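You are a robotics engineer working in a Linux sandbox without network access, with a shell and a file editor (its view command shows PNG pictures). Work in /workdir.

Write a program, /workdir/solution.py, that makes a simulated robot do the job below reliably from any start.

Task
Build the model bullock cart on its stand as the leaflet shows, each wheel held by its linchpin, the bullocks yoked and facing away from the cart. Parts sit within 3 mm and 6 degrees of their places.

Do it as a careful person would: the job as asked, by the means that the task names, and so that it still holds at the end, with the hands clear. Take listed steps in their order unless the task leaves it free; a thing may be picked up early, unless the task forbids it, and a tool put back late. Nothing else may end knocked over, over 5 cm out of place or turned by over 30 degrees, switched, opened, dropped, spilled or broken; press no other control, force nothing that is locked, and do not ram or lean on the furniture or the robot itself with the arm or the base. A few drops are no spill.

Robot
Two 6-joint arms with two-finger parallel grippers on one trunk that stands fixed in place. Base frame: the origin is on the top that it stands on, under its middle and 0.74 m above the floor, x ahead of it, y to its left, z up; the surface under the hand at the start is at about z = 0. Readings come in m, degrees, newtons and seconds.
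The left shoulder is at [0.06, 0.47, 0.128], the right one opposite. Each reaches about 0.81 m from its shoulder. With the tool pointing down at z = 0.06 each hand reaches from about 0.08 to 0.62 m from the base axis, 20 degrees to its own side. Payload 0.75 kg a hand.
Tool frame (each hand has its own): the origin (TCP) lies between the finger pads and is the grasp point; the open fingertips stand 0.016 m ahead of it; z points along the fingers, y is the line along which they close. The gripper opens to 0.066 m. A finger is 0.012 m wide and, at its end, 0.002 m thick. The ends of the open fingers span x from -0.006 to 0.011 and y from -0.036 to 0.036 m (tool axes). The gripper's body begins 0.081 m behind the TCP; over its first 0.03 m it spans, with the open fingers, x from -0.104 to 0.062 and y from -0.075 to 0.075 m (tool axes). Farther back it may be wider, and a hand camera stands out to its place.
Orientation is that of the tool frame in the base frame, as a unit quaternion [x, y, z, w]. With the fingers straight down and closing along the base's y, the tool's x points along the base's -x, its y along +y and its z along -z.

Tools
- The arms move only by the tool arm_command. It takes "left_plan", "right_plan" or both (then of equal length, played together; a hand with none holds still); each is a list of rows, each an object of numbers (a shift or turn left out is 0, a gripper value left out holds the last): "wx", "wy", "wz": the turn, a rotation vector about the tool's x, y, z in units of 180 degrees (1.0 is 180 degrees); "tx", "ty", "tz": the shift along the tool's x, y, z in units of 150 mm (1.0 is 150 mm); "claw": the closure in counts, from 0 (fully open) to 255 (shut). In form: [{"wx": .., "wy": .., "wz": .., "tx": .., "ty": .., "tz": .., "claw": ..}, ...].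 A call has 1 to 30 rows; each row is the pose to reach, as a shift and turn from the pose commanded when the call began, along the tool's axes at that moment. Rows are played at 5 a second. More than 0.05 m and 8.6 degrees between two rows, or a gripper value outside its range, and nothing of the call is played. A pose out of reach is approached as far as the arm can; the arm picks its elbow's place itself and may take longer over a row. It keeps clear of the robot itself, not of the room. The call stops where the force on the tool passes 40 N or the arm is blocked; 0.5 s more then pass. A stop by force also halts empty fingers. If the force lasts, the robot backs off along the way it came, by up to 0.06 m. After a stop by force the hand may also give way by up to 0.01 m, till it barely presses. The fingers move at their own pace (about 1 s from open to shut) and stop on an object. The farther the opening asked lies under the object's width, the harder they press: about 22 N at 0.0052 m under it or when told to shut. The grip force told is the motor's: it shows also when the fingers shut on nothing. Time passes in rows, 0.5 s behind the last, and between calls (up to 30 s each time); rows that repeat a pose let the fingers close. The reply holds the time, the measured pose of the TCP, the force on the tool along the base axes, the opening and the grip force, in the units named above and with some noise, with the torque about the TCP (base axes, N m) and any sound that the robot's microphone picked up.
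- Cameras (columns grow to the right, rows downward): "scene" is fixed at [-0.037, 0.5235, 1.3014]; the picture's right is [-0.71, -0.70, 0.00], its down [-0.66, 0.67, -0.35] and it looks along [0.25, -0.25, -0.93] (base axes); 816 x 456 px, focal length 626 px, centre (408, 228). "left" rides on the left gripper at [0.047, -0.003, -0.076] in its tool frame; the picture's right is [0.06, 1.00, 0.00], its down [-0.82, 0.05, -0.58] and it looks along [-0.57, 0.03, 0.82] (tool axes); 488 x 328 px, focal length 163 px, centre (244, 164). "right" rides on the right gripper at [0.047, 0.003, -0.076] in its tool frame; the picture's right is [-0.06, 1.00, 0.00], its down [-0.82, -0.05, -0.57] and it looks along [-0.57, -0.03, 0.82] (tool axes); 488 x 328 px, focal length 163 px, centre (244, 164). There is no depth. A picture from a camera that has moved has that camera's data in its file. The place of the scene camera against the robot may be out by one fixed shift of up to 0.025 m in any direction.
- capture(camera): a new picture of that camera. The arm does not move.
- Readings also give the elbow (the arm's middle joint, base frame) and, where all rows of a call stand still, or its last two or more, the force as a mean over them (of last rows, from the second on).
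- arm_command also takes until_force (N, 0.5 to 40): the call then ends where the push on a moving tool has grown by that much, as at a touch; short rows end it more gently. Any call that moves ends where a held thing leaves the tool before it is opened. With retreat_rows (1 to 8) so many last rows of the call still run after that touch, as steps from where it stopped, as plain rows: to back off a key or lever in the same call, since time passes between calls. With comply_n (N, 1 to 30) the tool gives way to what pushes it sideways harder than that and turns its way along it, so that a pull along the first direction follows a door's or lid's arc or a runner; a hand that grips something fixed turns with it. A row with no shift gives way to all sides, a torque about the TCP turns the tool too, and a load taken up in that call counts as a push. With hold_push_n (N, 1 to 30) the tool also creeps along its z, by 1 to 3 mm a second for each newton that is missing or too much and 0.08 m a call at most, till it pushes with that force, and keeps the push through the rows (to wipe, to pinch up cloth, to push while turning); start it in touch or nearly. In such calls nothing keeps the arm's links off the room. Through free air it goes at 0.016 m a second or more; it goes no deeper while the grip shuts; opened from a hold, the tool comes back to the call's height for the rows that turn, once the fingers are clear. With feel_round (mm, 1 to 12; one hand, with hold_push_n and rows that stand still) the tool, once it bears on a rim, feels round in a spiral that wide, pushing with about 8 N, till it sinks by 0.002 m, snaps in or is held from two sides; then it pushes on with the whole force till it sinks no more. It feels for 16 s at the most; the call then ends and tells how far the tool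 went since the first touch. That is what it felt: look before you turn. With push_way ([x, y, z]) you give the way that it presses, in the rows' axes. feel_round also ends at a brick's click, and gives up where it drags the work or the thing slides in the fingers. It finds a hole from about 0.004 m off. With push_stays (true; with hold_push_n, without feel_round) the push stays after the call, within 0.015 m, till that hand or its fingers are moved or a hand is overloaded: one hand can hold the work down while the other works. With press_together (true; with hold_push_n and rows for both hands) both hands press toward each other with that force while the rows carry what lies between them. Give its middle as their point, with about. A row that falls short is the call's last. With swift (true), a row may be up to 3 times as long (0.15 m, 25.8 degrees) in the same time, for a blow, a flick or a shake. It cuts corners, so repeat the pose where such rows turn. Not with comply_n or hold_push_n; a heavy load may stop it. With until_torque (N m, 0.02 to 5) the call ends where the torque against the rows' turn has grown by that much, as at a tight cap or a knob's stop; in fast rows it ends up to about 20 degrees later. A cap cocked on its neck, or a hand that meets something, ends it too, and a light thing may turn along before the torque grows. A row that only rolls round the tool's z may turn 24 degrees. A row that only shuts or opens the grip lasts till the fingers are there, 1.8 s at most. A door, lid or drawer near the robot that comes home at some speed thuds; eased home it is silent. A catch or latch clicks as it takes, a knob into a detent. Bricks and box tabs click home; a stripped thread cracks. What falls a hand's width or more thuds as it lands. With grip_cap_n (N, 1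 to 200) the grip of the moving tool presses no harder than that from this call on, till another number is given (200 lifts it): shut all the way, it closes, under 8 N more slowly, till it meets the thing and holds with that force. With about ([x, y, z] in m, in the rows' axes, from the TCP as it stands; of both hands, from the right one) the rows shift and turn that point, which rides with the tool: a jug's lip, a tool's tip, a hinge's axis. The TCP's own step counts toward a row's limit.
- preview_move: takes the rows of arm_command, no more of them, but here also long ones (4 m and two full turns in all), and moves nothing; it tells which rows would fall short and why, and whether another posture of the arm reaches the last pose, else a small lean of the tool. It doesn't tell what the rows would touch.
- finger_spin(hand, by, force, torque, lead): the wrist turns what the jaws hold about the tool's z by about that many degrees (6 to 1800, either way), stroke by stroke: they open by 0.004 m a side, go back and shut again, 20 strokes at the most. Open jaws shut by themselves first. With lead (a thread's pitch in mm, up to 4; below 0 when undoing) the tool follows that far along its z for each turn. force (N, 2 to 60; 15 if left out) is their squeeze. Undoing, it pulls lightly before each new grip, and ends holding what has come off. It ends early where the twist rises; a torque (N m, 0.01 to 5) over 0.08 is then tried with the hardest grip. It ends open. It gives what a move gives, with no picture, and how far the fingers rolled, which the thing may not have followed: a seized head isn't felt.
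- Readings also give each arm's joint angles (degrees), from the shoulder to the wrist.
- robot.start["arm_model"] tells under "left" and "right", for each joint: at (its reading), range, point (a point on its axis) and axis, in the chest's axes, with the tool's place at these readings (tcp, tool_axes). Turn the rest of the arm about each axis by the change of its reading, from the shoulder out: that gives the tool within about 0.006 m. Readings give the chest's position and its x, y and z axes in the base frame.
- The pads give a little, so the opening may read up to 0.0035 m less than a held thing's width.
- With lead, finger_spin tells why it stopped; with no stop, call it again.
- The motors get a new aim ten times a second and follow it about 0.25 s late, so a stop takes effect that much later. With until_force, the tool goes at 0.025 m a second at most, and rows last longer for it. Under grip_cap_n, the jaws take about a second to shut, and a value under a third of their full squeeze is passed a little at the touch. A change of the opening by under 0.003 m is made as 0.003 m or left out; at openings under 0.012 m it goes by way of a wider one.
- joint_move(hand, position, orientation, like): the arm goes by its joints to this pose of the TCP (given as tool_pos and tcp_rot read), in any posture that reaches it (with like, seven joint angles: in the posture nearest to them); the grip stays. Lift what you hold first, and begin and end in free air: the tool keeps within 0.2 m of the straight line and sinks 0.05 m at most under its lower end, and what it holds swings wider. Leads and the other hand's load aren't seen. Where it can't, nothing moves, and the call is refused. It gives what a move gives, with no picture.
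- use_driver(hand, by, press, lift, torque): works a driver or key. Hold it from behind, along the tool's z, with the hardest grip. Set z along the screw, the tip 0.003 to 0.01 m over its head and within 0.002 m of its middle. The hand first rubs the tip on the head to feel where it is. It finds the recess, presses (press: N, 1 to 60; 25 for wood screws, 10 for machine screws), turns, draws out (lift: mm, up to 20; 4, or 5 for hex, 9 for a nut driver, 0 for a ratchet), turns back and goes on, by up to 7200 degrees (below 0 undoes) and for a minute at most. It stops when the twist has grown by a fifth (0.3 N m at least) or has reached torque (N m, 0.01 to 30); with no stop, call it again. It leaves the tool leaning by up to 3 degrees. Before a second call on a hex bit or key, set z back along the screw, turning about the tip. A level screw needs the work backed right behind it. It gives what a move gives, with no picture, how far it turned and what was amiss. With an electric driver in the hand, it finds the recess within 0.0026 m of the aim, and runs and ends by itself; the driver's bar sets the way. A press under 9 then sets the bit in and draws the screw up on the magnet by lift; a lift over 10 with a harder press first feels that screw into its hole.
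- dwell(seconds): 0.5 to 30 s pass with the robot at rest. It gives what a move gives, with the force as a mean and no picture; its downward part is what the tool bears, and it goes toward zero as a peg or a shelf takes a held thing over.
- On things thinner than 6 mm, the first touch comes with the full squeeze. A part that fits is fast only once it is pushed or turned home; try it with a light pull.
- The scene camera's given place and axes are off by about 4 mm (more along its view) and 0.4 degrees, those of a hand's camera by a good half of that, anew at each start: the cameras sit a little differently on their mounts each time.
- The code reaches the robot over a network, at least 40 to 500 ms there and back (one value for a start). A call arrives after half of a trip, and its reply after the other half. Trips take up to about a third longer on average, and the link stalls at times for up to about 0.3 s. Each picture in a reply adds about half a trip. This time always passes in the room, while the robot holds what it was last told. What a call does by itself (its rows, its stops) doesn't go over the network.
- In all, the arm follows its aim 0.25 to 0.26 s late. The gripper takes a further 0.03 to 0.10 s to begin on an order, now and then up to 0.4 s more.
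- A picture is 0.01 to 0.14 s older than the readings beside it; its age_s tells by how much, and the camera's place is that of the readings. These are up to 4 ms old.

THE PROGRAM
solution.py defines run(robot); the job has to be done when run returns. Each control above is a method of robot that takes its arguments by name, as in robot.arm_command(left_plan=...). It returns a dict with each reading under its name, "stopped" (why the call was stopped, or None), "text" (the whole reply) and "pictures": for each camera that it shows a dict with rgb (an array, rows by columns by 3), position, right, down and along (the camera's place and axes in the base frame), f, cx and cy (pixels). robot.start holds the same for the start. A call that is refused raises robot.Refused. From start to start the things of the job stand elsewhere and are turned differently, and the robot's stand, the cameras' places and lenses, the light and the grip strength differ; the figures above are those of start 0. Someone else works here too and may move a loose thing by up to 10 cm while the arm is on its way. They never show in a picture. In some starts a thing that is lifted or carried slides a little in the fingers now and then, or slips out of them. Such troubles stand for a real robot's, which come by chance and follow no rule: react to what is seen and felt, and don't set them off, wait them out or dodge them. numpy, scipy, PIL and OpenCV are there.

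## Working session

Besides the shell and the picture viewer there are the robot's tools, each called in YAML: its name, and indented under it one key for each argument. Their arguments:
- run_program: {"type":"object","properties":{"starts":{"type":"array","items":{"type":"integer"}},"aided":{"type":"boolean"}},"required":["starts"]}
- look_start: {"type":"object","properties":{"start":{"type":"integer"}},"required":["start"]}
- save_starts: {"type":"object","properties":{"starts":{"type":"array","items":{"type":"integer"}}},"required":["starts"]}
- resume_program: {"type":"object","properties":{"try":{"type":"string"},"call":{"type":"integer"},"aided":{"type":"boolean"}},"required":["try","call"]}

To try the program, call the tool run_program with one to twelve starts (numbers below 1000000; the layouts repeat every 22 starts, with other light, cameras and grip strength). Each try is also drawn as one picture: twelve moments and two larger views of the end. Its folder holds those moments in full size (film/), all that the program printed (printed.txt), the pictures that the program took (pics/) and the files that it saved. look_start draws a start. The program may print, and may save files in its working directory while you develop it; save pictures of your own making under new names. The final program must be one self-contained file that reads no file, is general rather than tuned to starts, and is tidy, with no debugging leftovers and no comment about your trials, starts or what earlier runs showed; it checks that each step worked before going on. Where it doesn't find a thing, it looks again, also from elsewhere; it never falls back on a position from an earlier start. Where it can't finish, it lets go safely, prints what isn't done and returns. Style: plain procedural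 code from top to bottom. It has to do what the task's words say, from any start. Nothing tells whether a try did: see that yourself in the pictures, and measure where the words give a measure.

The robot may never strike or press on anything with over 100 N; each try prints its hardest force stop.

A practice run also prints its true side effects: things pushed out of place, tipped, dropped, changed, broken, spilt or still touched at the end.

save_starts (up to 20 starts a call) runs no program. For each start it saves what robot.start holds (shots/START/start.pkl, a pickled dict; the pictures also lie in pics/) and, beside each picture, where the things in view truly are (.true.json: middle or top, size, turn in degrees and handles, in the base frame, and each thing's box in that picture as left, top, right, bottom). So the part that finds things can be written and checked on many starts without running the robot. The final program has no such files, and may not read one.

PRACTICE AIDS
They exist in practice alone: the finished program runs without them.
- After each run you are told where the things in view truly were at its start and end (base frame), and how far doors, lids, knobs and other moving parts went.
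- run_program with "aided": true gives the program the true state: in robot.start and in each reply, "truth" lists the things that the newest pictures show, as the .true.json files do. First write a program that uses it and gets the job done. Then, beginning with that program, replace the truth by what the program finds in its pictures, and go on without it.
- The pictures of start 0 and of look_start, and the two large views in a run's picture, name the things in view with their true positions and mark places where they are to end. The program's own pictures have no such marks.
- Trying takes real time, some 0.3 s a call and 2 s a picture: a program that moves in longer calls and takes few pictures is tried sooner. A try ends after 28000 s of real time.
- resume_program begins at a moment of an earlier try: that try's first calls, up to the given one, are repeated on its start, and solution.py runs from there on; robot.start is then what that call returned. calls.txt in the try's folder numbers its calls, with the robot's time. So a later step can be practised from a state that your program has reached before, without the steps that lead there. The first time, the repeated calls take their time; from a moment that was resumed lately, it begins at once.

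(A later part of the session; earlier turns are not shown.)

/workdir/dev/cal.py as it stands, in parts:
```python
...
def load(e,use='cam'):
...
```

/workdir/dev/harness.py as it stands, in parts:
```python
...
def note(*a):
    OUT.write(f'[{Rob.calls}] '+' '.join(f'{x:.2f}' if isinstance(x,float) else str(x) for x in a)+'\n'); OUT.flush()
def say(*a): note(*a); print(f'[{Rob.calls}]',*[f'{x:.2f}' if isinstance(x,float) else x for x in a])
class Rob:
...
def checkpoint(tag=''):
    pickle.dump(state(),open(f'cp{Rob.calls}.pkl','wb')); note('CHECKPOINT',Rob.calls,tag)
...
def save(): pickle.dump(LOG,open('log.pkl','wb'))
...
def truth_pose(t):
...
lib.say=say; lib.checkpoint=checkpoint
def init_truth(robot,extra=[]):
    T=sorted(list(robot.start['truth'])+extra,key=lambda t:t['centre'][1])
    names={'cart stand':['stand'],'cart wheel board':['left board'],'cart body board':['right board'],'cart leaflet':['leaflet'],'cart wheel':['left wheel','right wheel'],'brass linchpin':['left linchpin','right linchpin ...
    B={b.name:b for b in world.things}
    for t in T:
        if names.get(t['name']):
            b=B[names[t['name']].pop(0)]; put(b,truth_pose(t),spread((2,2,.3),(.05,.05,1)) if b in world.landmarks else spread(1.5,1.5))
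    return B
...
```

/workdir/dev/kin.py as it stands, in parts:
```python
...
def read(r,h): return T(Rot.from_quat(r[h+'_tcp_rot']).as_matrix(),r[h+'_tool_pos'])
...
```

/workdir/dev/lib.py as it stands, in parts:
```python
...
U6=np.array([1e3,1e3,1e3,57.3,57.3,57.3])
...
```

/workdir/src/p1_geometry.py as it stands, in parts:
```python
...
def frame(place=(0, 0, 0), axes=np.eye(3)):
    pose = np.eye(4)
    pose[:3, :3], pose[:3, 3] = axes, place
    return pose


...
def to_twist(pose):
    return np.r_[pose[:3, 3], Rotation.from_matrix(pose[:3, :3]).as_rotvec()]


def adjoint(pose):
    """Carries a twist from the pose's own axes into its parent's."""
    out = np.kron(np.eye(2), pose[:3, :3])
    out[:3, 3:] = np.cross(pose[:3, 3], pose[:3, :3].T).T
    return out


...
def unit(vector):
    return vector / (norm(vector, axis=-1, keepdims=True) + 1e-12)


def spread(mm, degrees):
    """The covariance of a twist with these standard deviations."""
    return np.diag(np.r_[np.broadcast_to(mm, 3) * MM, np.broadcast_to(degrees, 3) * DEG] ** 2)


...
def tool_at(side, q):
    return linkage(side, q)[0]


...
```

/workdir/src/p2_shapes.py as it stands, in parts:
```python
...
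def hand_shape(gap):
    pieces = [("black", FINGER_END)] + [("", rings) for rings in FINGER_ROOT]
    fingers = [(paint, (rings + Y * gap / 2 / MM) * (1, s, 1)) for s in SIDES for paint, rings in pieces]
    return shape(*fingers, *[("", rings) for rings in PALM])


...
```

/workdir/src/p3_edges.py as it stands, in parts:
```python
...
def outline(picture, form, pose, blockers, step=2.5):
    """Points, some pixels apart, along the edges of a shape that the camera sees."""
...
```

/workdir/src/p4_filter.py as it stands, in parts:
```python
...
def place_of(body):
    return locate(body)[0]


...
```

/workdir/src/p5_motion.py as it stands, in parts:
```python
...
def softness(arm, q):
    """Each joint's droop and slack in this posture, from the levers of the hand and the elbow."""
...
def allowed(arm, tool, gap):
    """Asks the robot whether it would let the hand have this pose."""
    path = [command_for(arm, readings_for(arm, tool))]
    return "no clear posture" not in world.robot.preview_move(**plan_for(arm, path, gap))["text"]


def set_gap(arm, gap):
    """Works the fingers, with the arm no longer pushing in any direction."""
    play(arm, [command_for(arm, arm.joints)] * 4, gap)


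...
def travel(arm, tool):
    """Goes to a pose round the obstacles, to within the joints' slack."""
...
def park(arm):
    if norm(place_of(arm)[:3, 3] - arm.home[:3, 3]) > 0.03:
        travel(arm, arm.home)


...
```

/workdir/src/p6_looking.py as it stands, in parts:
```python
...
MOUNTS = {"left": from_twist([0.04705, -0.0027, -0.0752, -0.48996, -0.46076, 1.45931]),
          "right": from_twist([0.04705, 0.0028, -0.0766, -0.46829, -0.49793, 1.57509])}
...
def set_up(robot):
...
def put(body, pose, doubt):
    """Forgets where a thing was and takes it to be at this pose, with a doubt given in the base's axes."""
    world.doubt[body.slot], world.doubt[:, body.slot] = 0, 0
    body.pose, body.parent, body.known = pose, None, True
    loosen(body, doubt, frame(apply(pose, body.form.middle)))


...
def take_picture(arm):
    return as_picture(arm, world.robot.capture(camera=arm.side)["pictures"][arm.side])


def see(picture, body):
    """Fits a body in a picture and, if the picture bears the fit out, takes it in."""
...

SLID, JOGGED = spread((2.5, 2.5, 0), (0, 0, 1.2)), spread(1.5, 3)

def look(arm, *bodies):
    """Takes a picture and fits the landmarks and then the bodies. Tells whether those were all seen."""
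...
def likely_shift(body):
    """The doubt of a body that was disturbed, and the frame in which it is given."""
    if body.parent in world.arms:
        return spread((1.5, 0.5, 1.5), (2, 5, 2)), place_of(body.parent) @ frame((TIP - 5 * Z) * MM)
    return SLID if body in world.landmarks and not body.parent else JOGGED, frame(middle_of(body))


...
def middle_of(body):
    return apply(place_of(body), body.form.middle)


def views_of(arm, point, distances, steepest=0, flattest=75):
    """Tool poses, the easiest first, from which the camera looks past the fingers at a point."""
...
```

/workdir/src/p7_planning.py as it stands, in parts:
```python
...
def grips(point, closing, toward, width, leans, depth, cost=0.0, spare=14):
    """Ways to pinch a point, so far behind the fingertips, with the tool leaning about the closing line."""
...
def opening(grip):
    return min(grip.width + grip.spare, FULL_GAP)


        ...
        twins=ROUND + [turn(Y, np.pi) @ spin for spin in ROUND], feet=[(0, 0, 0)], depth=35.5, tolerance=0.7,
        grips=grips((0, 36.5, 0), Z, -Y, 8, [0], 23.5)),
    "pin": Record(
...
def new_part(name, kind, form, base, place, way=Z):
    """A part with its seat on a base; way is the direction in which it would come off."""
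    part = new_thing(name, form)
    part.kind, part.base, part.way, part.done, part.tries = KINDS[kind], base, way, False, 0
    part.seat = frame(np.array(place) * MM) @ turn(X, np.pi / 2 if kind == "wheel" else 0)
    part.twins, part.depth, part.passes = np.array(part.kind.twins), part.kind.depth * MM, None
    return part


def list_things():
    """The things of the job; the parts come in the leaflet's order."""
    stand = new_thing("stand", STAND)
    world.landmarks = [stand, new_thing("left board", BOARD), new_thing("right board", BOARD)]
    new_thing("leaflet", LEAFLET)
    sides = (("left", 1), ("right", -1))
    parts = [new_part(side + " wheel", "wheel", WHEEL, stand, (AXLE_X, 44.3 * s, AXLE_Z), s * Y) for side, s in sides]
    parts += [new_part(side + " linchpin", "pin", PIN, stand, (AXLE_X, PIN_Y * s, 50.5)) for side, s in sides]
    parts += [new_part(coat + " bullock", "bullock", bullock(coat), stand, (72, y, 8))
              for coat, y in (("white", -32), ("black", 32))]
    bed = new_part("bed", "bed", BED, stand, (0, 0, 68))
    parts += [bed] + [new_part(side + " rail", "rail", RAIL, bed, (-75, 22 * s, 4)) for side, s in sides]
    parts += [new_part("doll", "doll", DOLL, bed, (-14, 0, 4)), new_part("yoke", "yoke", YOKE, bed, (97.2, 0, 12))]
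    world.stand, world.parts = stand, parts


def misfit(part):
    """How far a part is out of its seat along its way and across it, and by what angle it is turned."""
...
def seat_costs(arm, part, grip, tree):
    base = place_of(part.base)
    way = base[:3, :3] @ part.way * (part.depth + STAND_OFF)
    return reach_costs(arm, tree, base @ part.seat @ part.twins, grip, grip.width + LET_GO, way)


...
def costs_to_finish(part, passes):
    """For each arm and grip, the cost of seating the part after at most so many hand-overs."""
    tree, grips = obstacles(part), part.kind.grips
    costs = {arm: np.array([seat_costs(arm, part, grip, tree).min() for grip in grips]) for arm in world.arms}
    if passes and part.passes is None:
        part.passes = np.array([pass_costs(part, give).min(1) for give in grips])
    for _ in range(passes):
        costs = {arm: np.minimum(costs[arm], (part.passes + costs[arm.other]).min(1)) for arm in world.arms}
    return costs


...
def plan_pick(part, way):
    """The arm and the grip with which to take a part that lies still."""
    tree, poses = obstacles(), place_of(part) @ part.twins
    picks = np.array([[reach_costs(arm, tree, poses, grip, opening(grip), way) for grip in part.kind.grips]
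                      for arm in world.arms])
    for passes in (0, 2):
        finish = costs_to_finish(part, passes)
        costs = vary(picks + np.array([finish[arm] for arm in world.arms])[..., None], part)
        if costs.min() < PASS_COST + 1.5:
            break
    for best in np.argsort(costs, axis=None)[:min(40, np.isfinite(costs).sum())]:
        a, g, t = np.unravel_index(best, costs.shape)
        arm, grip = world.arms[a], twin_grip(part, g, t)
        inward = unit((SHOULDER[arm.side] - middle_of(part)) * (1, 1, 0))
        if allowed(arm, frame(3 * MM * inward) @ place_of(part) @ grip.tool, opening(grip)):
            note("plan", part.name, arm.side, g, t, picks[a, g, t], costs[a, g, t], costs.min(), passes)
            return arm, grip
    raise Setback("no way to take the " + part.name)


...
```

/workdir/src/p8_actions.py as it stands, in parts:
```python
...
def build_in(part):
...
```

View /workdir/w/b.png

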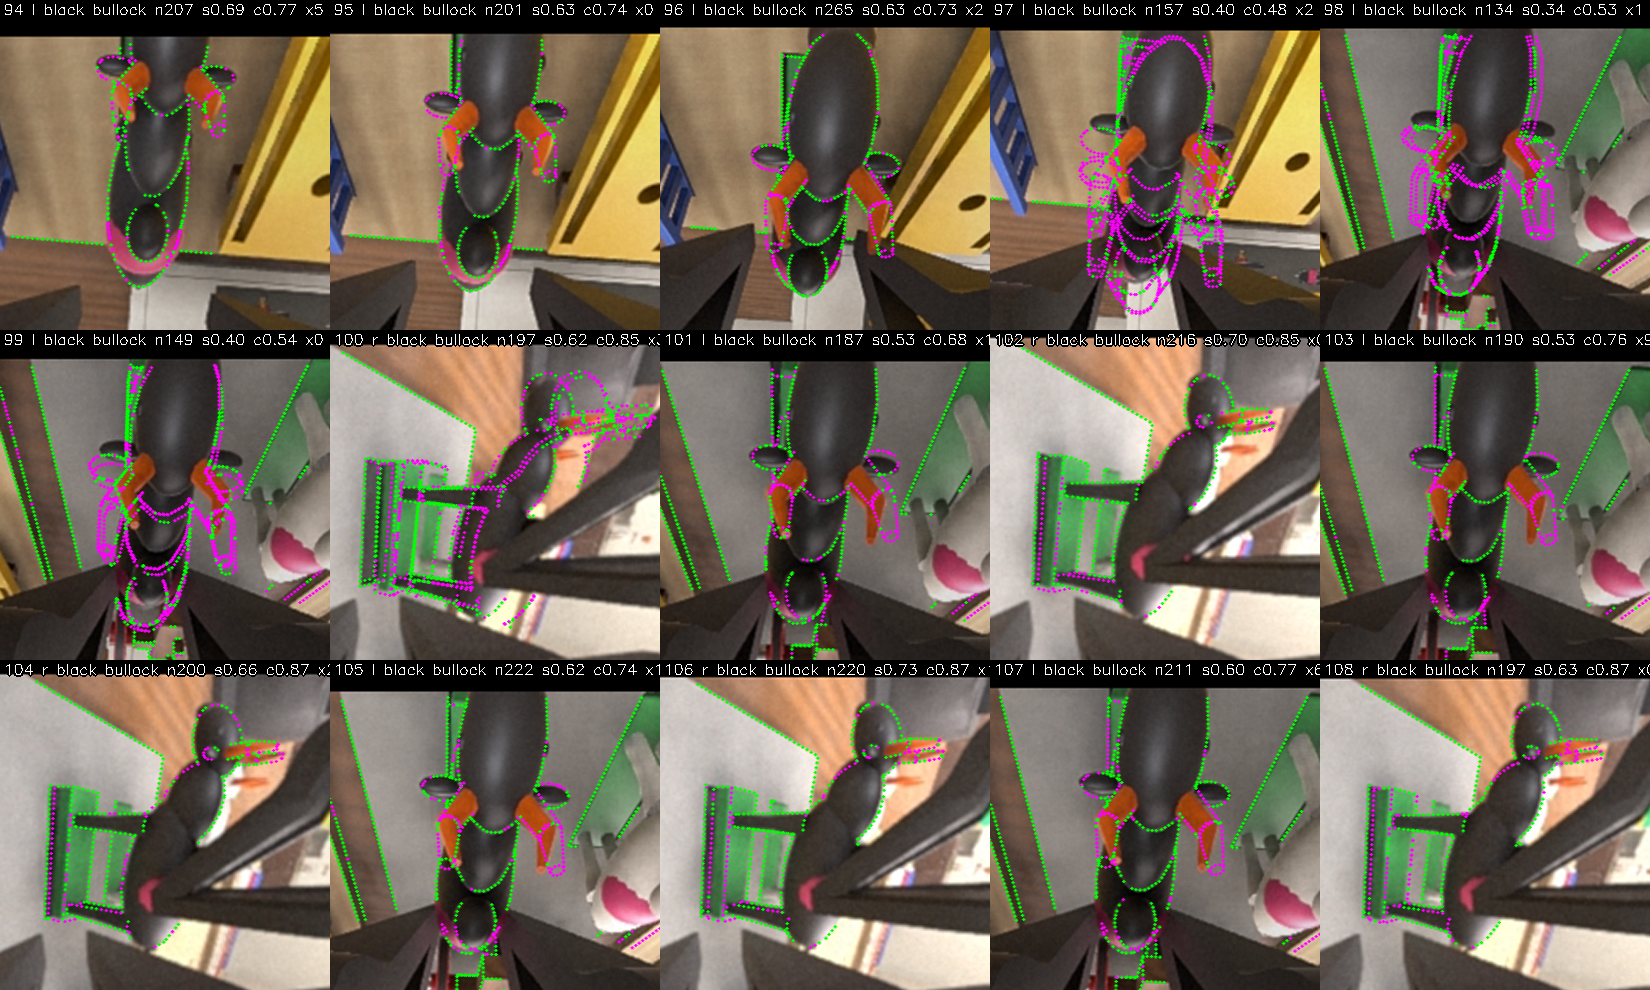

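View /workdir/w/a.png

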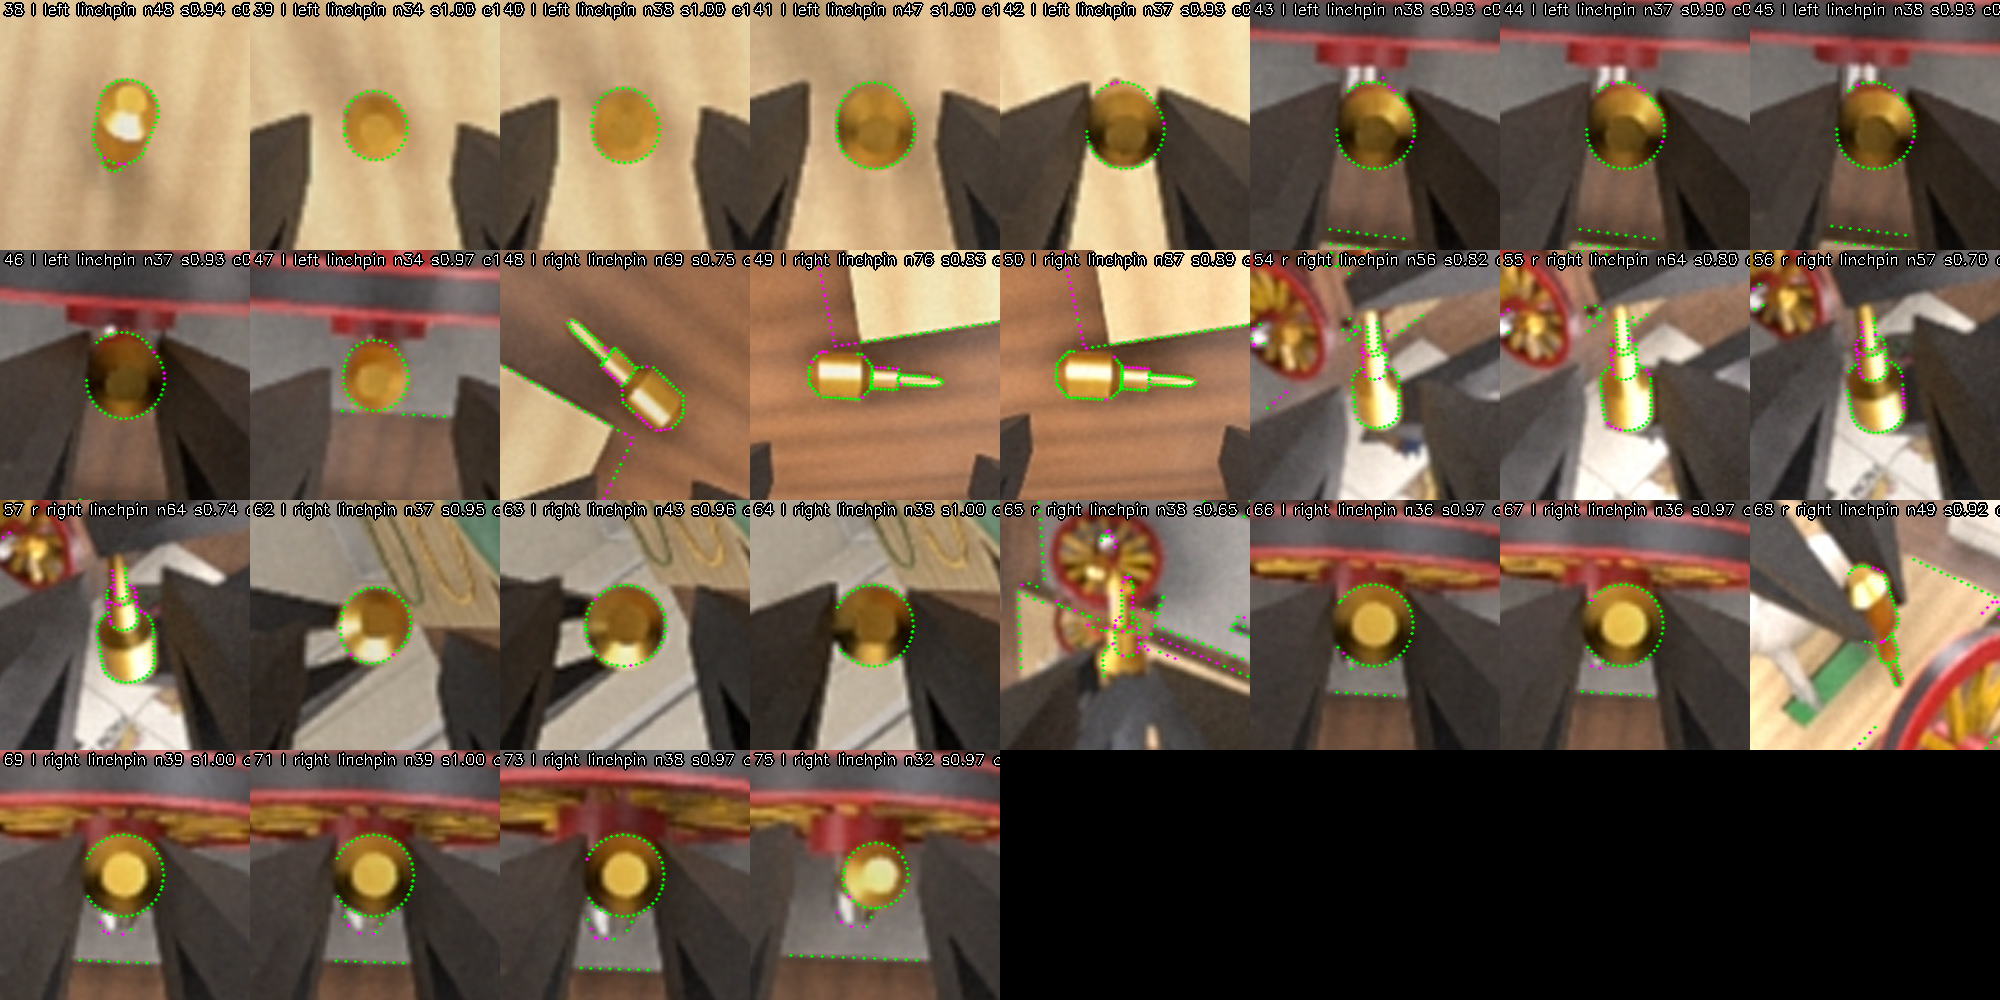

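```bash
cd /workdir
python3 - <<'E'
p='/workdir/dev/harness.py'; s=open(p).read()
a=s.index('def init_truth'); 
s=s[:a]+'''NAMES={'cart stand':['stand'],'cart wheel board':['left board'],'cart body board':['right board'],'cart leaflet':['leaflet'],'cart wheel':['left wheel','right wheel'],'brass linchpin':['left linchpin','right linchpin'],'white toy bullock':['white bullock'],'black toy bullock':['black bullock'],'cart bed':['bed'],'cart side rail':['left rail','right rail'],'green peg doll':['doll'],'cart yoke':['yoke']}
def init_truth():
    B={b.name:b for b in world.things}
    for n,T in TRUTH.items():
        for t in sorted(T,key=lambda t:t['centre'][1]):
            free=[B[k] for k in NAMES.get(n,[]) if not B[k].known]
            if free and not any(B[k].known and norm(middle_of(B[k])-t['centre'])<.015 for k in NAMES[n]):
                b=free[0]; put(b,truth_pose(t),spread((2,2,.3),(.05,.05,1)) if b in world.landmarks else spread(1.5,1.5))
def calib():
    init_truth()
    for a,pts in zip(world.arms,([(.33,.2,.02),(.35,.42,.02),(.22,.55,.02),(.2,.36,.02),(.35,.1,.02)],[(.35,-.04,.02),(.35,.12,.02),(.3,-.1,.02)])):
        see(take_picture(a),a); park(a.other)
        for p in pts:
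            V,c=views_of(a,np.array(p),(.22,.3),10,45); travel(a,V[min(5,len(V)-1)]); look(a); init_truth()
        set_gap(a,.02); see(take_picture(a),a); set_gap(a,.066)
        note(a.side,a.offsets/DEG,to_twist(inv(MOUNTS[a.side])@a.camera.pose)*U6)
    say('unknown',[b.name for b in world.things if not b.known])
'''
open(p,'w').write(s)
p='/workdir/src/p7_planning.py'; s=open(p).read()
s=s.replace('''        inward = unit((SHOULDER[arm.side] - middle_of(part)) * (1, 1, 0))
        if allowed(arm, frame(3 * MM * inward) @ place_of(part) @ grip.tool, opening(grip)):''','''        inward = (SHOULDER[arm.side] - middle_of(part)) * (1, 1, 0)
        tool = frame(3 * MM * unit(inward)) @ place_of(part) @ grip.tool
        if norm(inward) > 0.21 or allowed(arm, tool, opening(grip)):''')
s=s.replace('grips((0, 36.5, 0), Z, -Y, 8, [0], 23.5)','grips((0, 36.5, 0), Z, -Y, 5.2, [0], 23.5, 0, 17)')
s=s.replace('''def list_things():''','''def blindness(part, grip):
    """A cost for a grip with which the hand's own camera cannot tell where the part's feet are."""
    arm = world.arms[0]
    view = inv(grip.tool @ arm.camera.pose)
    slope = outline(arm.lens, part.form, view, [(hand_shape(grip.width), inv(arm.camera.pose))], 3).slope
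    carry = adjoint(grip.tool @ frame(TIP * MM))
    doubt = inv(inv(carry @ SLIPPED @ carry.T) + slope.T @ slope / (1 + len(slope) / 50))
    feet = [adjoint(frame(-np.array(foot) * MM))[:2] for foot in part.kind.feet]
    return min(0.4 * max(np.trace(foot @ doubt @ foot.T) for foot in feet) ** 0.5 / (part.kind.tolerance * MM), 1.0)


def list_things():''')
s=s.replace('''    costs = {arm: np.array([seat_costs(arm, part, grip, tree).min() for grip in grips]) for arm in world.arms}
''','''    costs = {arm: part.blind + [seat_costs(arm, part, grip, tree).min() for grip in grips] for arm in world.arms}
''')
s=s.replace('''part.kind.depth * MM, None
''','''part.kind.depth * MM, None
    part.blind = np.array([blindness(part, grip) for grip in part.kind.grips])
''')
open(p,'w').write(s)
p='/workdir/src/p6_looking.py'; s=open(p).read()
s=s.replace('''SLID, JOGGED = spread((2.5, 2.5, 0), (0, 0, 1.2)), spread(1.5, 3)''','''SLID, JOGGED, SLIPPED = spread((2.5, 2.5, 0), (0, 0, 1.2)), spread(1.5, 3), spread((1.5, 0.5, 1.5), (2, 5, 2))''')
s=s.replace('return spread((1.5, 0.5, 1.5), (2, 5, 2)), place_of','return SLIPPED, place_of')
open(p,'w').write(s)
E
cat > w/q3.py <<'E'
import sys; sys.path.insert(0,'/workdir/dev')
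from harness import *
lib.renew_command=lambda a:None
S=pickle.load(open('/workdir/shots/0/start.pkl','rb'))
set_up(Record(start=S)); list_things()
for p in world.parts[::2]+world.parts[-3:]: print(p.name,p.blind)
E
python3 w/q3.py
cat > solution.py <<'E'
import sys; sys.path.insert(0,'/workdir/dev')
from harness import *
def run(robot):
  try:
    robot=Rob(robot); set_up(robot); list_things(); calib(); checkpoint('calibrated')
    for p in world.parts:
        if not p.known: continue
        t=time.process_time(); p.tries=0; build_in(p); say(p.name,p.done,p.tries,np.array(misfit(p))*U6[1:4],time.process_time()-t)
        if p.parent in world.arms or (p.name=='bed' and not p.done): break
        if p.name=='bed': world.landmarks.append(p)
    for a in world.arms: park(a)
  finally: save()
E
```

```text
left wheel [0.42 0.42]
left linchpin [1. 1. 1. 1. 1. 1. 1. 1. 1. 1. 1. 1. 1. 1. 1. 1. 1. 1. 1. 1. 1. 1. 1. 1.]
white bullock [1.   1.   1.   1.   1.   1.   1.   1.   1.   0.99 1.   0.88 1.   0.69 1.   0.54 0.94 0.5  1.   1.   1.   0.96 1.   0.73 1.   0.71 1.   1.   1.   1.   1.   1.   1.   1.   1.   1.   0.89 1.   0.92
 0.95 0.95 0.71 1.   0.6  1.   0.55 0.98 1.   0.93 0.91 0.95 0.67 1.   0.55 1.   0.48]
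bed [1.   0.2  0.17 0.22 0.36 0.22 0.27 0.24 0.24 0.32 0.22 0.42 0.23 0.48 0.28 0.54 0.35 1.  ]
right rail [0.94 1.   0.99 1.   0.9  1.   0.88 1.   1.   1.   1.   0.9  1.   0.89 1.   1.   1.   0.95 0.92 1.   1.   1.   1.   1.   1.   1.   1.   1.   1.   1.   1.   1.   1.   1.   1.   1.  ]
yoke [0.27 0.27 0.31 0.31 0.32 0.37 0.31 0.41 1.   0.5  0.81 0.36 0.71 0.33 0.56 0.31 0.42 0.4  0.32 0.49 0.33 0.57 0.31 0.77 0.27 0.26]
right rail [0.94 1.   0.99 1.   0.9  1.   0.88 1.   1.   1.   1.   0.9  1.   0.89 1.   1.   1.   0.95 0.92 1.   1.   1.   1.   1.   1.   1.   1.   1.   1.   1.   1.   1.   1.   1.   1.   1.  ]
doll [0.52 0.51 0.5  0.59 0.9  0.63 0.51 0.65 0.58 0.89]
yoke [0.27 0.27 0.31 0.31 0.32 0.37 0.31 0.41 1.   0.5  0.81 0.36 0.71 0.33 0.56 0.31 0.42 0.4  0.32 0.49 0.33 0.57 0.31 0.77 0.27 0.26]
```

```bash
cd /workdir; python3 - <<'E'
p='/workdir/src/p7_planning.py'; s=open(p).read()
s=s.replace('''    return min(0.4 * max(np.trace(foot @ doubt @ foot.T) for foot in feet) ** 0.5 / (part.kind.tolerance * MM), 1.0)''','''    return 0.6 * np.log1p(max(np.trace(foot @ doubt @ foot.T) for foot in feet) ** 0.5 / (part.kind.tolerance * MM))''')
open(p,'w').write(s)
E
cat >> w/q3.py <<'E'
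for p in world.parts[2:9:2]: print(p.name,np.expm1(p.blind/.6)*p.kind.tolerance)
E
python3 w/q3.py | tail -6
```

```text
yoke [0.31 0.31 0.34 0.35 0.36 0.39 0.35 0.43 0.77 0.49 0.66 0.39 0.61 0.36 0.53 0.34 0.43 0.42 0.35 0.48 0.36 0.53 0.34 0.64 0.31 0.3 ]
left linchpin [1.   1.   1.52 0.97 1.81 1.06 1.09 1.32 1.09 1.59 1.19 1.9  1.26 1.99 1.23 1.58 1.6  1.25 1.33 1.28 1.31 1.31 1.28 1.32]
white bullock [0.74 0.83 0.72 1.   0.73 1.07 0.72 0.95 0.81 0.67 1.17 0.6  1.05 0.47 0.85 0.37 0.64 0.34 0.92 0.73 1.08 0.65 0.93 0.49 0.8  0.48 0.83 0.82 0.81 1.   0.83 1.1  0.86 0.89 0.86 0.88 0.6  0.72 0.62
 0.64 0.64 0.48 0.76 0.4  0.74 0.37 0.66 0.68 0.63 0.62 0.64 0.45 0.76 0.37 0.73 0.32]
bed [1.75 0.23 0.19 0.25 0.4  0.24 0.31 0.27 0.27 0.36 0.25 0.47 0.26 0.54 0.32 0.61 0.4  1.54]
right rail [0.63 1.26 0.67 1.22 0.61 1.13 0.6  1.19 1.49 1.49 1.19 0.61 1.46 0.6  1.18 0.68 1.5  0.64 0.62 1.03 1.43 0.87 1.4  0.93 1.67 0.9  1.96 0.81 2.33 0.95 2.6  1.05 0.93 1.02 0.96 0.99]
```

```bash
cd /workdir; cat > w/q4.py <<'E'
import sys; sys.path.insert(0,'/workdir/dev')
from lib import *
L=pickle.load(open(sorted(glob.glob(f'/workdir/runs/{sys.argv[1]}*'))[-1]+'/log.pkl','rb'))
a,b=int(sys.argv[2]),int(sys.argv[3]); name=sys.argv[4]
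p0=L[a]['state']['bodies'][name]['pose']; C=frame((TIP-5*Z)*MM)
for i in range(a,b+1):
    S=L[i]['state']['bodies']; A=S[S[name]['parent']]; T=tool_at(S[name]['parent'],A['joints']+A['offsets'])
    print(i,to_twist(inv(C)@S[name]['pose']@inv(p0)@C)*U6,'gravity in tool',-T[2,:3],'gap %.1f'%(A['gap']*1e3))
E
python3 w/q4.py 017 97 105 "black bullock"; cat dev/par.py | head -70; sed -n 1,80p dev/ba2.py
```

```text
97 [-0. -0. -0. -0. -0. -0.] gravity in tool [0.49 0.02 0.87] gap 21.8
98 [-0.    0.01 -0.01 -0.01  0.    0.  ] gravity in tool [0.5  0.01 0.86] gap 21.8
99 [-0.    0.01 -0.01 -0.02  0.    0.  ] gravity in tool [0.5  0.01 0.86] gap 21.8
100 [-0.    0.01 -0.01 -0.02  0.    0.  ] gravity in tool [0.5  0.01 0.86] gap 21.8
101 [ 5.45 -1.09  8.05 -0.33 -0.46 -2.81] gravity in tool [ 0.5  -0.01  0.86] gap 21.8
102 [ 5.45  0.24  8.19  1.8  -1.09 -1.12] gravity in tool [ 0.5  -0.01  0.86] gap 21.8
103 [ 5.46  0.24  8.24  1.8  -1.04 -1.11] gravity in tool [ 0.49 -0.03  0.87] gap 21.8
104 [ 5.4   0.22  8.16  1.39 -0.86 -0.64] gravity in tool [ 0.49 -0.03  0.87] gap 21.8
105 [ 5.49  0.22  8.24  1.41 -0.67 -0.66] gravity in tool [ 0.5  -0.01  0.87] gap 21.8
from lib import *
class P(dict):
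    __getattr__=dict.__getitem__
PAR={}; FN={}
def reg(name,**p):
    def d(f): PAR[name]=p; FN[name]=lambda q:f(P(q)); return f
    return d
@reg('stand',z0=1.,hx=135,hy=80,gz=79,pz=14,p0=41.5,p1=102.5,pyi=20.5,pyo=43.5,pd=6,bx0=-100,bx1=-20,bw=18,bz0=48,bz1=66,ax=-65,az=56,cw=8,cl=34,cz0=48,cz1=64,ar=4,al=70,g0=-88,g1=-45,gr=3.8,kx0=-90,kx1=-30,kw=7.5)
def _(p):
    return shape(('grey',box(-p.hx,p.hx,-p.hy,p.hy,p.z0,p.pz),box(p.p0,p.p1,p.pyi,p.pyo,p.pd,p.pz),box(p.p0,p.p1,-p.pyo,-p.pyi,p.pd,p.pz)),
      ('brown',box(p.bx0,p.bx1,-p.bw,p.bw,p.bz0,p.bz1)),('brown',box(p.ax-p.cw,p.ax+p.cw,-p.cl,p.cl,p.cz0,p.cz1)),
      ('black',box(p.kx0,p.kx1,-p.kw,p.kw,p.pz,p.bz0)),('',lathe([(2,-p.al),(p.ar,3-p.al),(p.ar,p.al-3),(2,p.al)],(p.ax,0,p.az),1)),
      *[('brown',lathe([(p.gr,p.bz1),(p.gr,p.gz-2),(p.gr-1,p.gz)],(g,0,0))) for g in(p.g0,p.g1)])
@reg('board',z0=1.,hx=140,hy=130,t=14)
def _(p): return shape(('pine',box(-p.hx,p.hx,-p.hy,p.hy,p.z0,p.t)))
@reg('finger',xa=7.4,xb=-1.9,zt=16.3,y0=.3,k=.1,ka=.21,kb=.255,t0=.6,ko=.4,cx=16.,cz=-50.5,cr=10.,ci=7.3,co=26.5)
def _(p):
    def sec(z,out=None):
        d=p.zt-z; a,b,i=p.xa+p.ka*d,p.xb-p.kb*d,p.y0+p.k*d; o=out or p.y0+p.t0+p.ko*d
        return [(b,i,z),(a,i,z),(a,o,z),(b,o,z)]
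    return [('black',np.array([sec(p.zt),sec(-25)])),('',np.array([sec(-25),sec(-42,25),sec(-58,25)])),('',lathe([(p.cr,p.ci),(p.cr,p.co)],(p.cx,0,p.cz),1,12)),('',box(-19,18.5,7.6,26,-81,-57))]
def fingers(p,gap):
    return shape(*[(c,(r+[0,gap*500,0])*[1,s,1]) for s in(1,-1) for c,r in FN['finger'](p)])
@reg('wheel',R=39.5,t=4.,ri=32.5,hr=9.,hl=10.,br=4.7)
def _(p):
    return shape(('red',lathe([(p.R,-p.t),(p.R,p.t)],corners=48),lathe([(p.ri,-p.t),(p.ri,p.t)],corners=48)),('',lathe([(p.ri-1,-1.5),(p.ri-1,1.5)])),
      ('red',lathe([(p.hr,-p.hl),(p.hr,p.hl)]),lathe([(p.br,-p.hl),(p.br,p.hl)])))
@reg('pin',r0=.7,z0=2.5,r1=1.5,z1=14.,r2=2.5,z2=21.,r3=4.5,z3=23.,r4=6.,z4=33.5,r5=3.2,L=37.)
def _(p):
    return shape(('brass',lathe([(p.r0,0),(p.r1,p.z0),(p.r1,p.z1)])),('brass',lathe([(p.r2,p.z1),(p.r2,p.z2)])),('brass',lathe([(p.r3,p.z2),(p.r4,p.z3),(p.r4,p.z4),(p.r5,p.L)])))
@reg('doll',r0=5.,z0=2.,r1=7.,z1=22.,r2=5.,z2=26.,fz=31.,fr=6.,tz=36.,tr=7.,th=5.)
def _(p):
    return shape(('green',lathe([(p.r0,0),(p.r1,p.z0),(p.r1,p.z1),(p.r2,p.z2)])),('skin',egg((0,0,p.fz),(p.fr,p.fr,p.fr),90)),('green',egg((0,0,p.tz),(p.th,p.tr,p.tr),90)))
@reg('yoke',bz=5.,hl=45.,w=6.5,h=10.,br=5.,bx=45.,hr=3.8)
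def _(p):
    return shape(('orange',box(-p.w,p.w,-p.hl,p.hl,0,p.h),lathe([(p.hr,0),(p.hr,p.h)])),*[('orange',egg((0,s*p.bx,p.bz),(p.br,p.br,p.br))) for s in(1,-1)])
@reg('bed',x0=-125.3,x1=0.,w=28.,h=12.,s0=-117.5,s1=-32.5,si=19.2,so=24.8,sd=3.,h0=-88.,h1=-45.,hr=4.4,dx=-14.,dr=7.5,dd=3.,pw=6.,p0=0.,p1=12.,pl=106.,gx=97.,gr=3.3,gz=26.)
def _(p):
    return shape(('yellow',box(p.x0,p.x1,-p.w,p.w,0,p.h),*[box(p.s0,p.s1,s*p.si,s*p.so,p.sd,p.h) for s in(1,-1)],*[lathe([(p.hr,0),(p.hr,p.h)],(x,0,0)) for x in(p.h0,p.h1)],lathe([(p.dr,p.dd),(p.dr,p.h)],(p.dx,0,0))),
      ('yellow',box(p.x1-1,p.pl,-p.pw,p.pw,p.p0,p.p1)),('brown',lathe([(p.gr,p.p1),(p.gr,p.gz-2),(p.gr-1,p.gz)],(p.gx,0,0))))
@reg('rail',L=46.,t=2.5,z0=38.,z1=43.,b=42.,bt=2.4,bz=14.,sx=39.5,sw=2.,st=1.5)
def _(p):
    return shape(('blue',box(-p.L,p.L,-p.t,p.t,p.z0,p.z1)),('blue',box(-p.b,p.b,-p.bt,p.bt,0,p.bz)),*[('blue',box(x-p.sw,x+p.sw,-p.st,p.st,p.bz,p.z0)) for x in np.linspace(-p.sx,p.sx,7)])
@reg('bull',bl=30.,bw=11.,bh=8.,x=-4.5,z=49.,a=31.,b=12.,c=15.,sx=-8.,sz=50.,sa=12.,sb=12.5,sc=15.3,ux=5.,uz=66.,ua=8.,ub=7.,uc=8.,nx=25.,nz=58.,na=13.,nb=9.,nc=10.,npi=-30.,hx=45.,hz=63.,ha=12.,hb=7.,hc=8.,hp=35.,l0=-25.5,l1=20.5,ly=6.,lr=2.8,lR=4.,
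  ox=41.,oy=4.,oz=68.,px=41.,py=10.,pz=76.,qx=41.,qy=9.,qz=85.,ex=39.,ey=11.,ez=64.,eb=5.)
def _(p,coat='white'):
    pieces=[('green',box(-p.bl,p.bl,-p.bw,p.bw,0,p.bh)),(coat,egg((p.x,0,p.z),(p.a,p.b,p.c))),('pink',egg((p.sx,0,p.sz),(p.sa,p.sb,p.sc))),(coat,egg((p.ux,0,p.uz),(p.ua,p.ub,p.uc))),(coat,egg((p.nx,0,p.nz),(p.na,p.nb,p.nc),p.npi)),(coat,egg((p.hx,0,p.hz),(p.ha,p.hb,p.hc),p.hp))]
    for s in(1,-1):
        pieces+=[(coat,rod((x,s*p.ly,p.bh),(x,s*p.ly,46),p.lr,p.lR)) for x in(p.l0,p.l1)]
        pieces+=[('orange',rod((p.ox,s*p.oy,p.oz),(p.px,s*p.py,p.pz),2.2,1.8)),('orange',rod((p.px,s*p.py,p.pz),(p.qx,s*p.qy,p.qz),1.8,1)),(coat,egg((p.ex,s*p.ey,p.ez),(1.6,p.eb,2.5)))]
    return shape(*pieces)
import os
def savepar(): pickle.dump(PAR,open('/workdir/w/par.pkl','wb'))
if os.path.exists('/workdir/w/par.pkl'):
    for _k,_v in pickle.load(open('/workdir/w/par.pkl','rb')).items(): PAR[_k].update({a:b for a,b in _v.items() if a in PAR[_k]})
from cal import *
import scipy.linalg
def gravity(h,q):
    M,Pp,A=linkage(h,q); cm=[(Pp[1]+Pp[2])/2,(Pp[2]+Pp[3])/2,Pp[3]+.1*M[:3,2]]; ms=[.8,.7,.7]
    return np.array([sum(m*np.cross(c-Pp[j],[0,0,-9.8])@A[j] for k,(m,c) in enumerate(zip(ms,cm)) if k>=[0,0,1,2,2,2][j]) for j in range(6)])
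def views(run,use='cam'):
    V=[]
    for i,e in enumerate(pickle.load(open(f'../runs/{run}/log.pkl','rb'))):
        if e['kind']!='pic' or e['cam']=='scene': continue
        h=e['cam']; pic=mkpic(e['pic']); r=e['r']; T={k:frame(r[k+'_tool_pos'],Rotation.from_quat(r[k+'_tcp_rot']).as_matrix()) for k in SHOULDER}
        if use=='cam': T[h]=pic.given@inv(from_twist(np.array(MOUNT[h])))
        V.append(Record(i=i,h=h,tag=e['tag'],pic=pic,raw=pic.rgb,q=joints_at(h,T[h]),qs={k:joints_at(k,T[k]) for k in T},gap=r[h+'_finger_gap'],gaps={k:r[k+'_finger_gap'] for k in T},w=np.zeros(6)))
    return V
def campose(v,K): 
    return tool_at(v.h,v.q+K[v.h+'off']+K['sag']*gravity(v.h,v.q))@from_twist(v.w)@K[v.h+'mount']
def ba(V,K,objs,free,Rs=(3,2,2,1.5,1.5),gamma=1.,lens=False,sag=False,kin=True,maxd=.33,quiet=False,sig=2.,wob=WOBBLE):
    """objs: Record(kind,pose,doubt,pose0); free: {kind:[keys]}"""
    idx={}; n=0
    def slot(k,m):
        nonlocal n; idx[k]=slice(n,n+m); n+=m
    for h in SHOULDER: slot(h+'off',6); slot(h+'mount',6)
    slot('sag',6); slot('lens',4); slot('fat',1)
    for j,o in enumerate(objs): slot(('o',j),6)
    for k in free: slot(('p',k),len(free[k]))
    for v in V: slot(('v',v.i,id(v)),6)
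    for R in Rs:
        H=np.zeros((n,n)); b=np.zeros(n)
        def prior(k,C,cur): H[idx[k],idx[k]]+=inv(C); b[idx[k]]-=inv(C)@cur
        for h in SHOULDER:
            prior(h+'off',np.eye(6)*(3*DEG if kin else 1e-7)**2,K[h+'off']*kin); prior(h+'mount',spread(2,.2) if kin else spread(1e-4,1e-5),to_twist(inv(from_twist(np.array(MOUNT[h])))@K[h+'mount'])*kin)
        prior('sag',np.eye(6)*(.01 if sag else 1e-7)**2,K['sag']*sag); prior('lens',np.eye(4)*(2 if lens else 1e-6)**2,K['lens']*lens); prior('fat',np.eye(1)*1e-8,np.zeros(1))
        for j,o in enumerate(objs): prior(('o',j),o.doubt,to_twist(inv(o.pose0)@o.pose))
        for k in free: prior(('p',k),np.eye(len(free[k]))*sig**2,np.zeros(len(free[k])))
        mods={o.kind:FN[o.kind](PAR[o.kind]) for o in objs}; dm={k:[FN[k]({**PAR[k],a:PAR[k][a]+.01}) for a in free[k]] for k in free if k!='finger'}
        fc={}; stat={}
        for v in V:
            prior(('v',v.i,id(v)),wob,v.w); C=campose(v,K); Ci=inv(C); pic=v.pic; A=adjoint(inv(K[v.h+'mount'])); v.C=C
            pic.f=163.3+K['lens'][0]; pic.centre=np.array([243.5,163.5])+K['lens'][1:3]
            Jq=A@jacobian(v.h,v.q+K[v.h+'off']); v.E={}
            if v.gap not in fc: fc[v.gap]=fingers(PAR['finger'],v.gap),[fingers({**PAR['finger'],a:PAR['finger'][a]+.01},v.gap) for a in free.get('finger',())]
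            items=[(j,o.kind,mods[o.kind],Ci@o.pose) for j,o in enumerate(objs)]+[(-1,'finger',fc[v.gap][0],inv(K[v.h+'mount']))]
            for j,kind,mod,M in items:
                if kind=='finger' and 'finger' not in free: continue
                if kind not in('stand','board','finger') and (kind not in free or norm(apply(M,mod.middle))>maxd*(.6 if mod.radius<.03 else 1)): continue
                E=outline(pic,mod,M,[(m2,M2) for j2,_,m2,M2 in items if j2!=j],2. if mod.radius>.03 else 1.)
                if len(E.uv)<15: continue
                r,tr=match_edges(pic,E,R); uv=(E.uv-pic.centre)/pic.f; rad=(uv*E.normal).sum(1); k1=(uv**2).sum(1)*rad; r=r-K['lens'][3]*k1
                w=tr*np.where(crowded(E),.3,2)/(1+(r/(R/3))**2)**2; E.good=(tr>.25)&(abs(r)<.8); E.r=r; E.w=w; v.E[j]=E
                Jc=-E.slope@adjoint(inv(M)); cols=[(v.h+'mount',Jc),('lens',np.c_[rad,E.normal,k1])]
                if j>=0: cols+=[(v.h+'off',Jc@Jq),('sag',Jc@Jq*gravity(v.h,v.q)),(('v',v.i,id(v)),Jc@A),(('o',j),E.slope)]
                if kind in free:
                    e=E.edge; Xp=apply(inv(M),E.points); d=mod.ends[e]-mod.starts[e]; f=(((Xp-mod.starts[e])*d).sum(1)/(d*d).sum(1))[:,None]
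                    cols.append((('p',kind),np.array([((m.starts[e]*(1-f)+m.ends[e]*f-Xp)*E.slope[:,:3]).sum(1)/.01 if len(m.starts)==len(mod.starts) else 0*r for m in(fc[v.gap][1] if j<0 else dm[kind])]).T.reshape(len(r),-1)))
                ii=np.concatenate([np.arange(n)[idx[k]] for k,_ in cols]); J=np.hstack([c for _,c in cols])
                w=w/(1+len(w)/400); H[np.ix_(ii,ii)]+=J.T@(J*w[:,None]); b[ii]+=J.T@(w*r); stat.setdefault(kind,[]).append(np.c_[r,E.good,E.rim])
        x=np.linalg.solve(H,b)
        for h in SHOULDER: K[h+'off']=K[h+'off']+x[idx[h+'off']]; K[h+'mount']=K[h+'mount']@from_twist(x[idx[h+'mount']])
        K['sag']=K['sag']+x[idx['sag']]; K['lens']=K['lens']+x[idx['lens']]
        for j,o in enumerate(objs): o.pose=o.pose@from_twist(x[idx['o',j]])
        for k in free:
            for a,d in zip(free[k],x[idx['p',k]]): PAR[k][a]=float(PAR[k][a]+d)
        for v in V: v.w=v.w+x[idx['v',v.i,id(v)]]
    for v in V: v.pic.rgb=v.raw
    sd=np.sqrt(np.diag(inv(H)))
    for k,s in stat.items():
        s=np.vstack(s); g=s[:,1]>0; print(f'{k} ok {g.mean():.2f} rms {s[g,0].std():.3f} rim {s[g&(s[:,2]>0),0].mean():+.2f}',end=' | ')
    print('\nwobble',np.std([v.w for v in V],0)*U6,'lens',K['lens'],'sag',K['sag']/DEG)
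    if not quiet:
        for k in free: print(k,', '.join(f'{a}={PAR[k][a]:.2f}'+(f'(±{s:.1f})' if s>.2 else '') for a,s in zip(free[k],sd[idx['p',k]])))
def obj(kind,pose,doubt=None): return Record(kind=kind,pose=pose,pose0=pose,doubt=spread(3,2) if doubt is None else doubt)
def start8(use='cam'):
    cams,B,kk=pickle.load(open('../w/cal8.pkl','rb')); K={'sag':np.zeros(6),'lens':np.zeros(4)}
    for h in kk: K[h+'off'],K[h+'mount']=kk[h]
    V=views('008_start0',use); flat=spread((1,1,.05),(.01,.01,.5))
    return V,K,[obj('stand',frame((.328,.199,0),Rz(183.8)),flat),obj('board',frame((.345,.45,0),Rz(-.3)),flat),obj('board',frame((.347,-.04,0),Rz(-1.5)),flat)],B
if __name__=='__main__':
    for gamma,use,lens,sag in((1,'cam',0,0),(1.6,'cam',0,0),(2.2,'cam',0,0),(1.6,'tool',0,0),(1.6,'cam',1,1)):
        V,K,O,B=start8(use); V=[v for v in V if not v.tag.startswith(('claw','hand'))]
        for o,b in zip(O,B): o.pose=b
        print('==',gamma,use); ba(V,K,O,{'board':['hx','hy','t']},gamma=gamma,lens=lens,sag=sag); PAR['board'].update(hx=140,hy=130,t=14)
```

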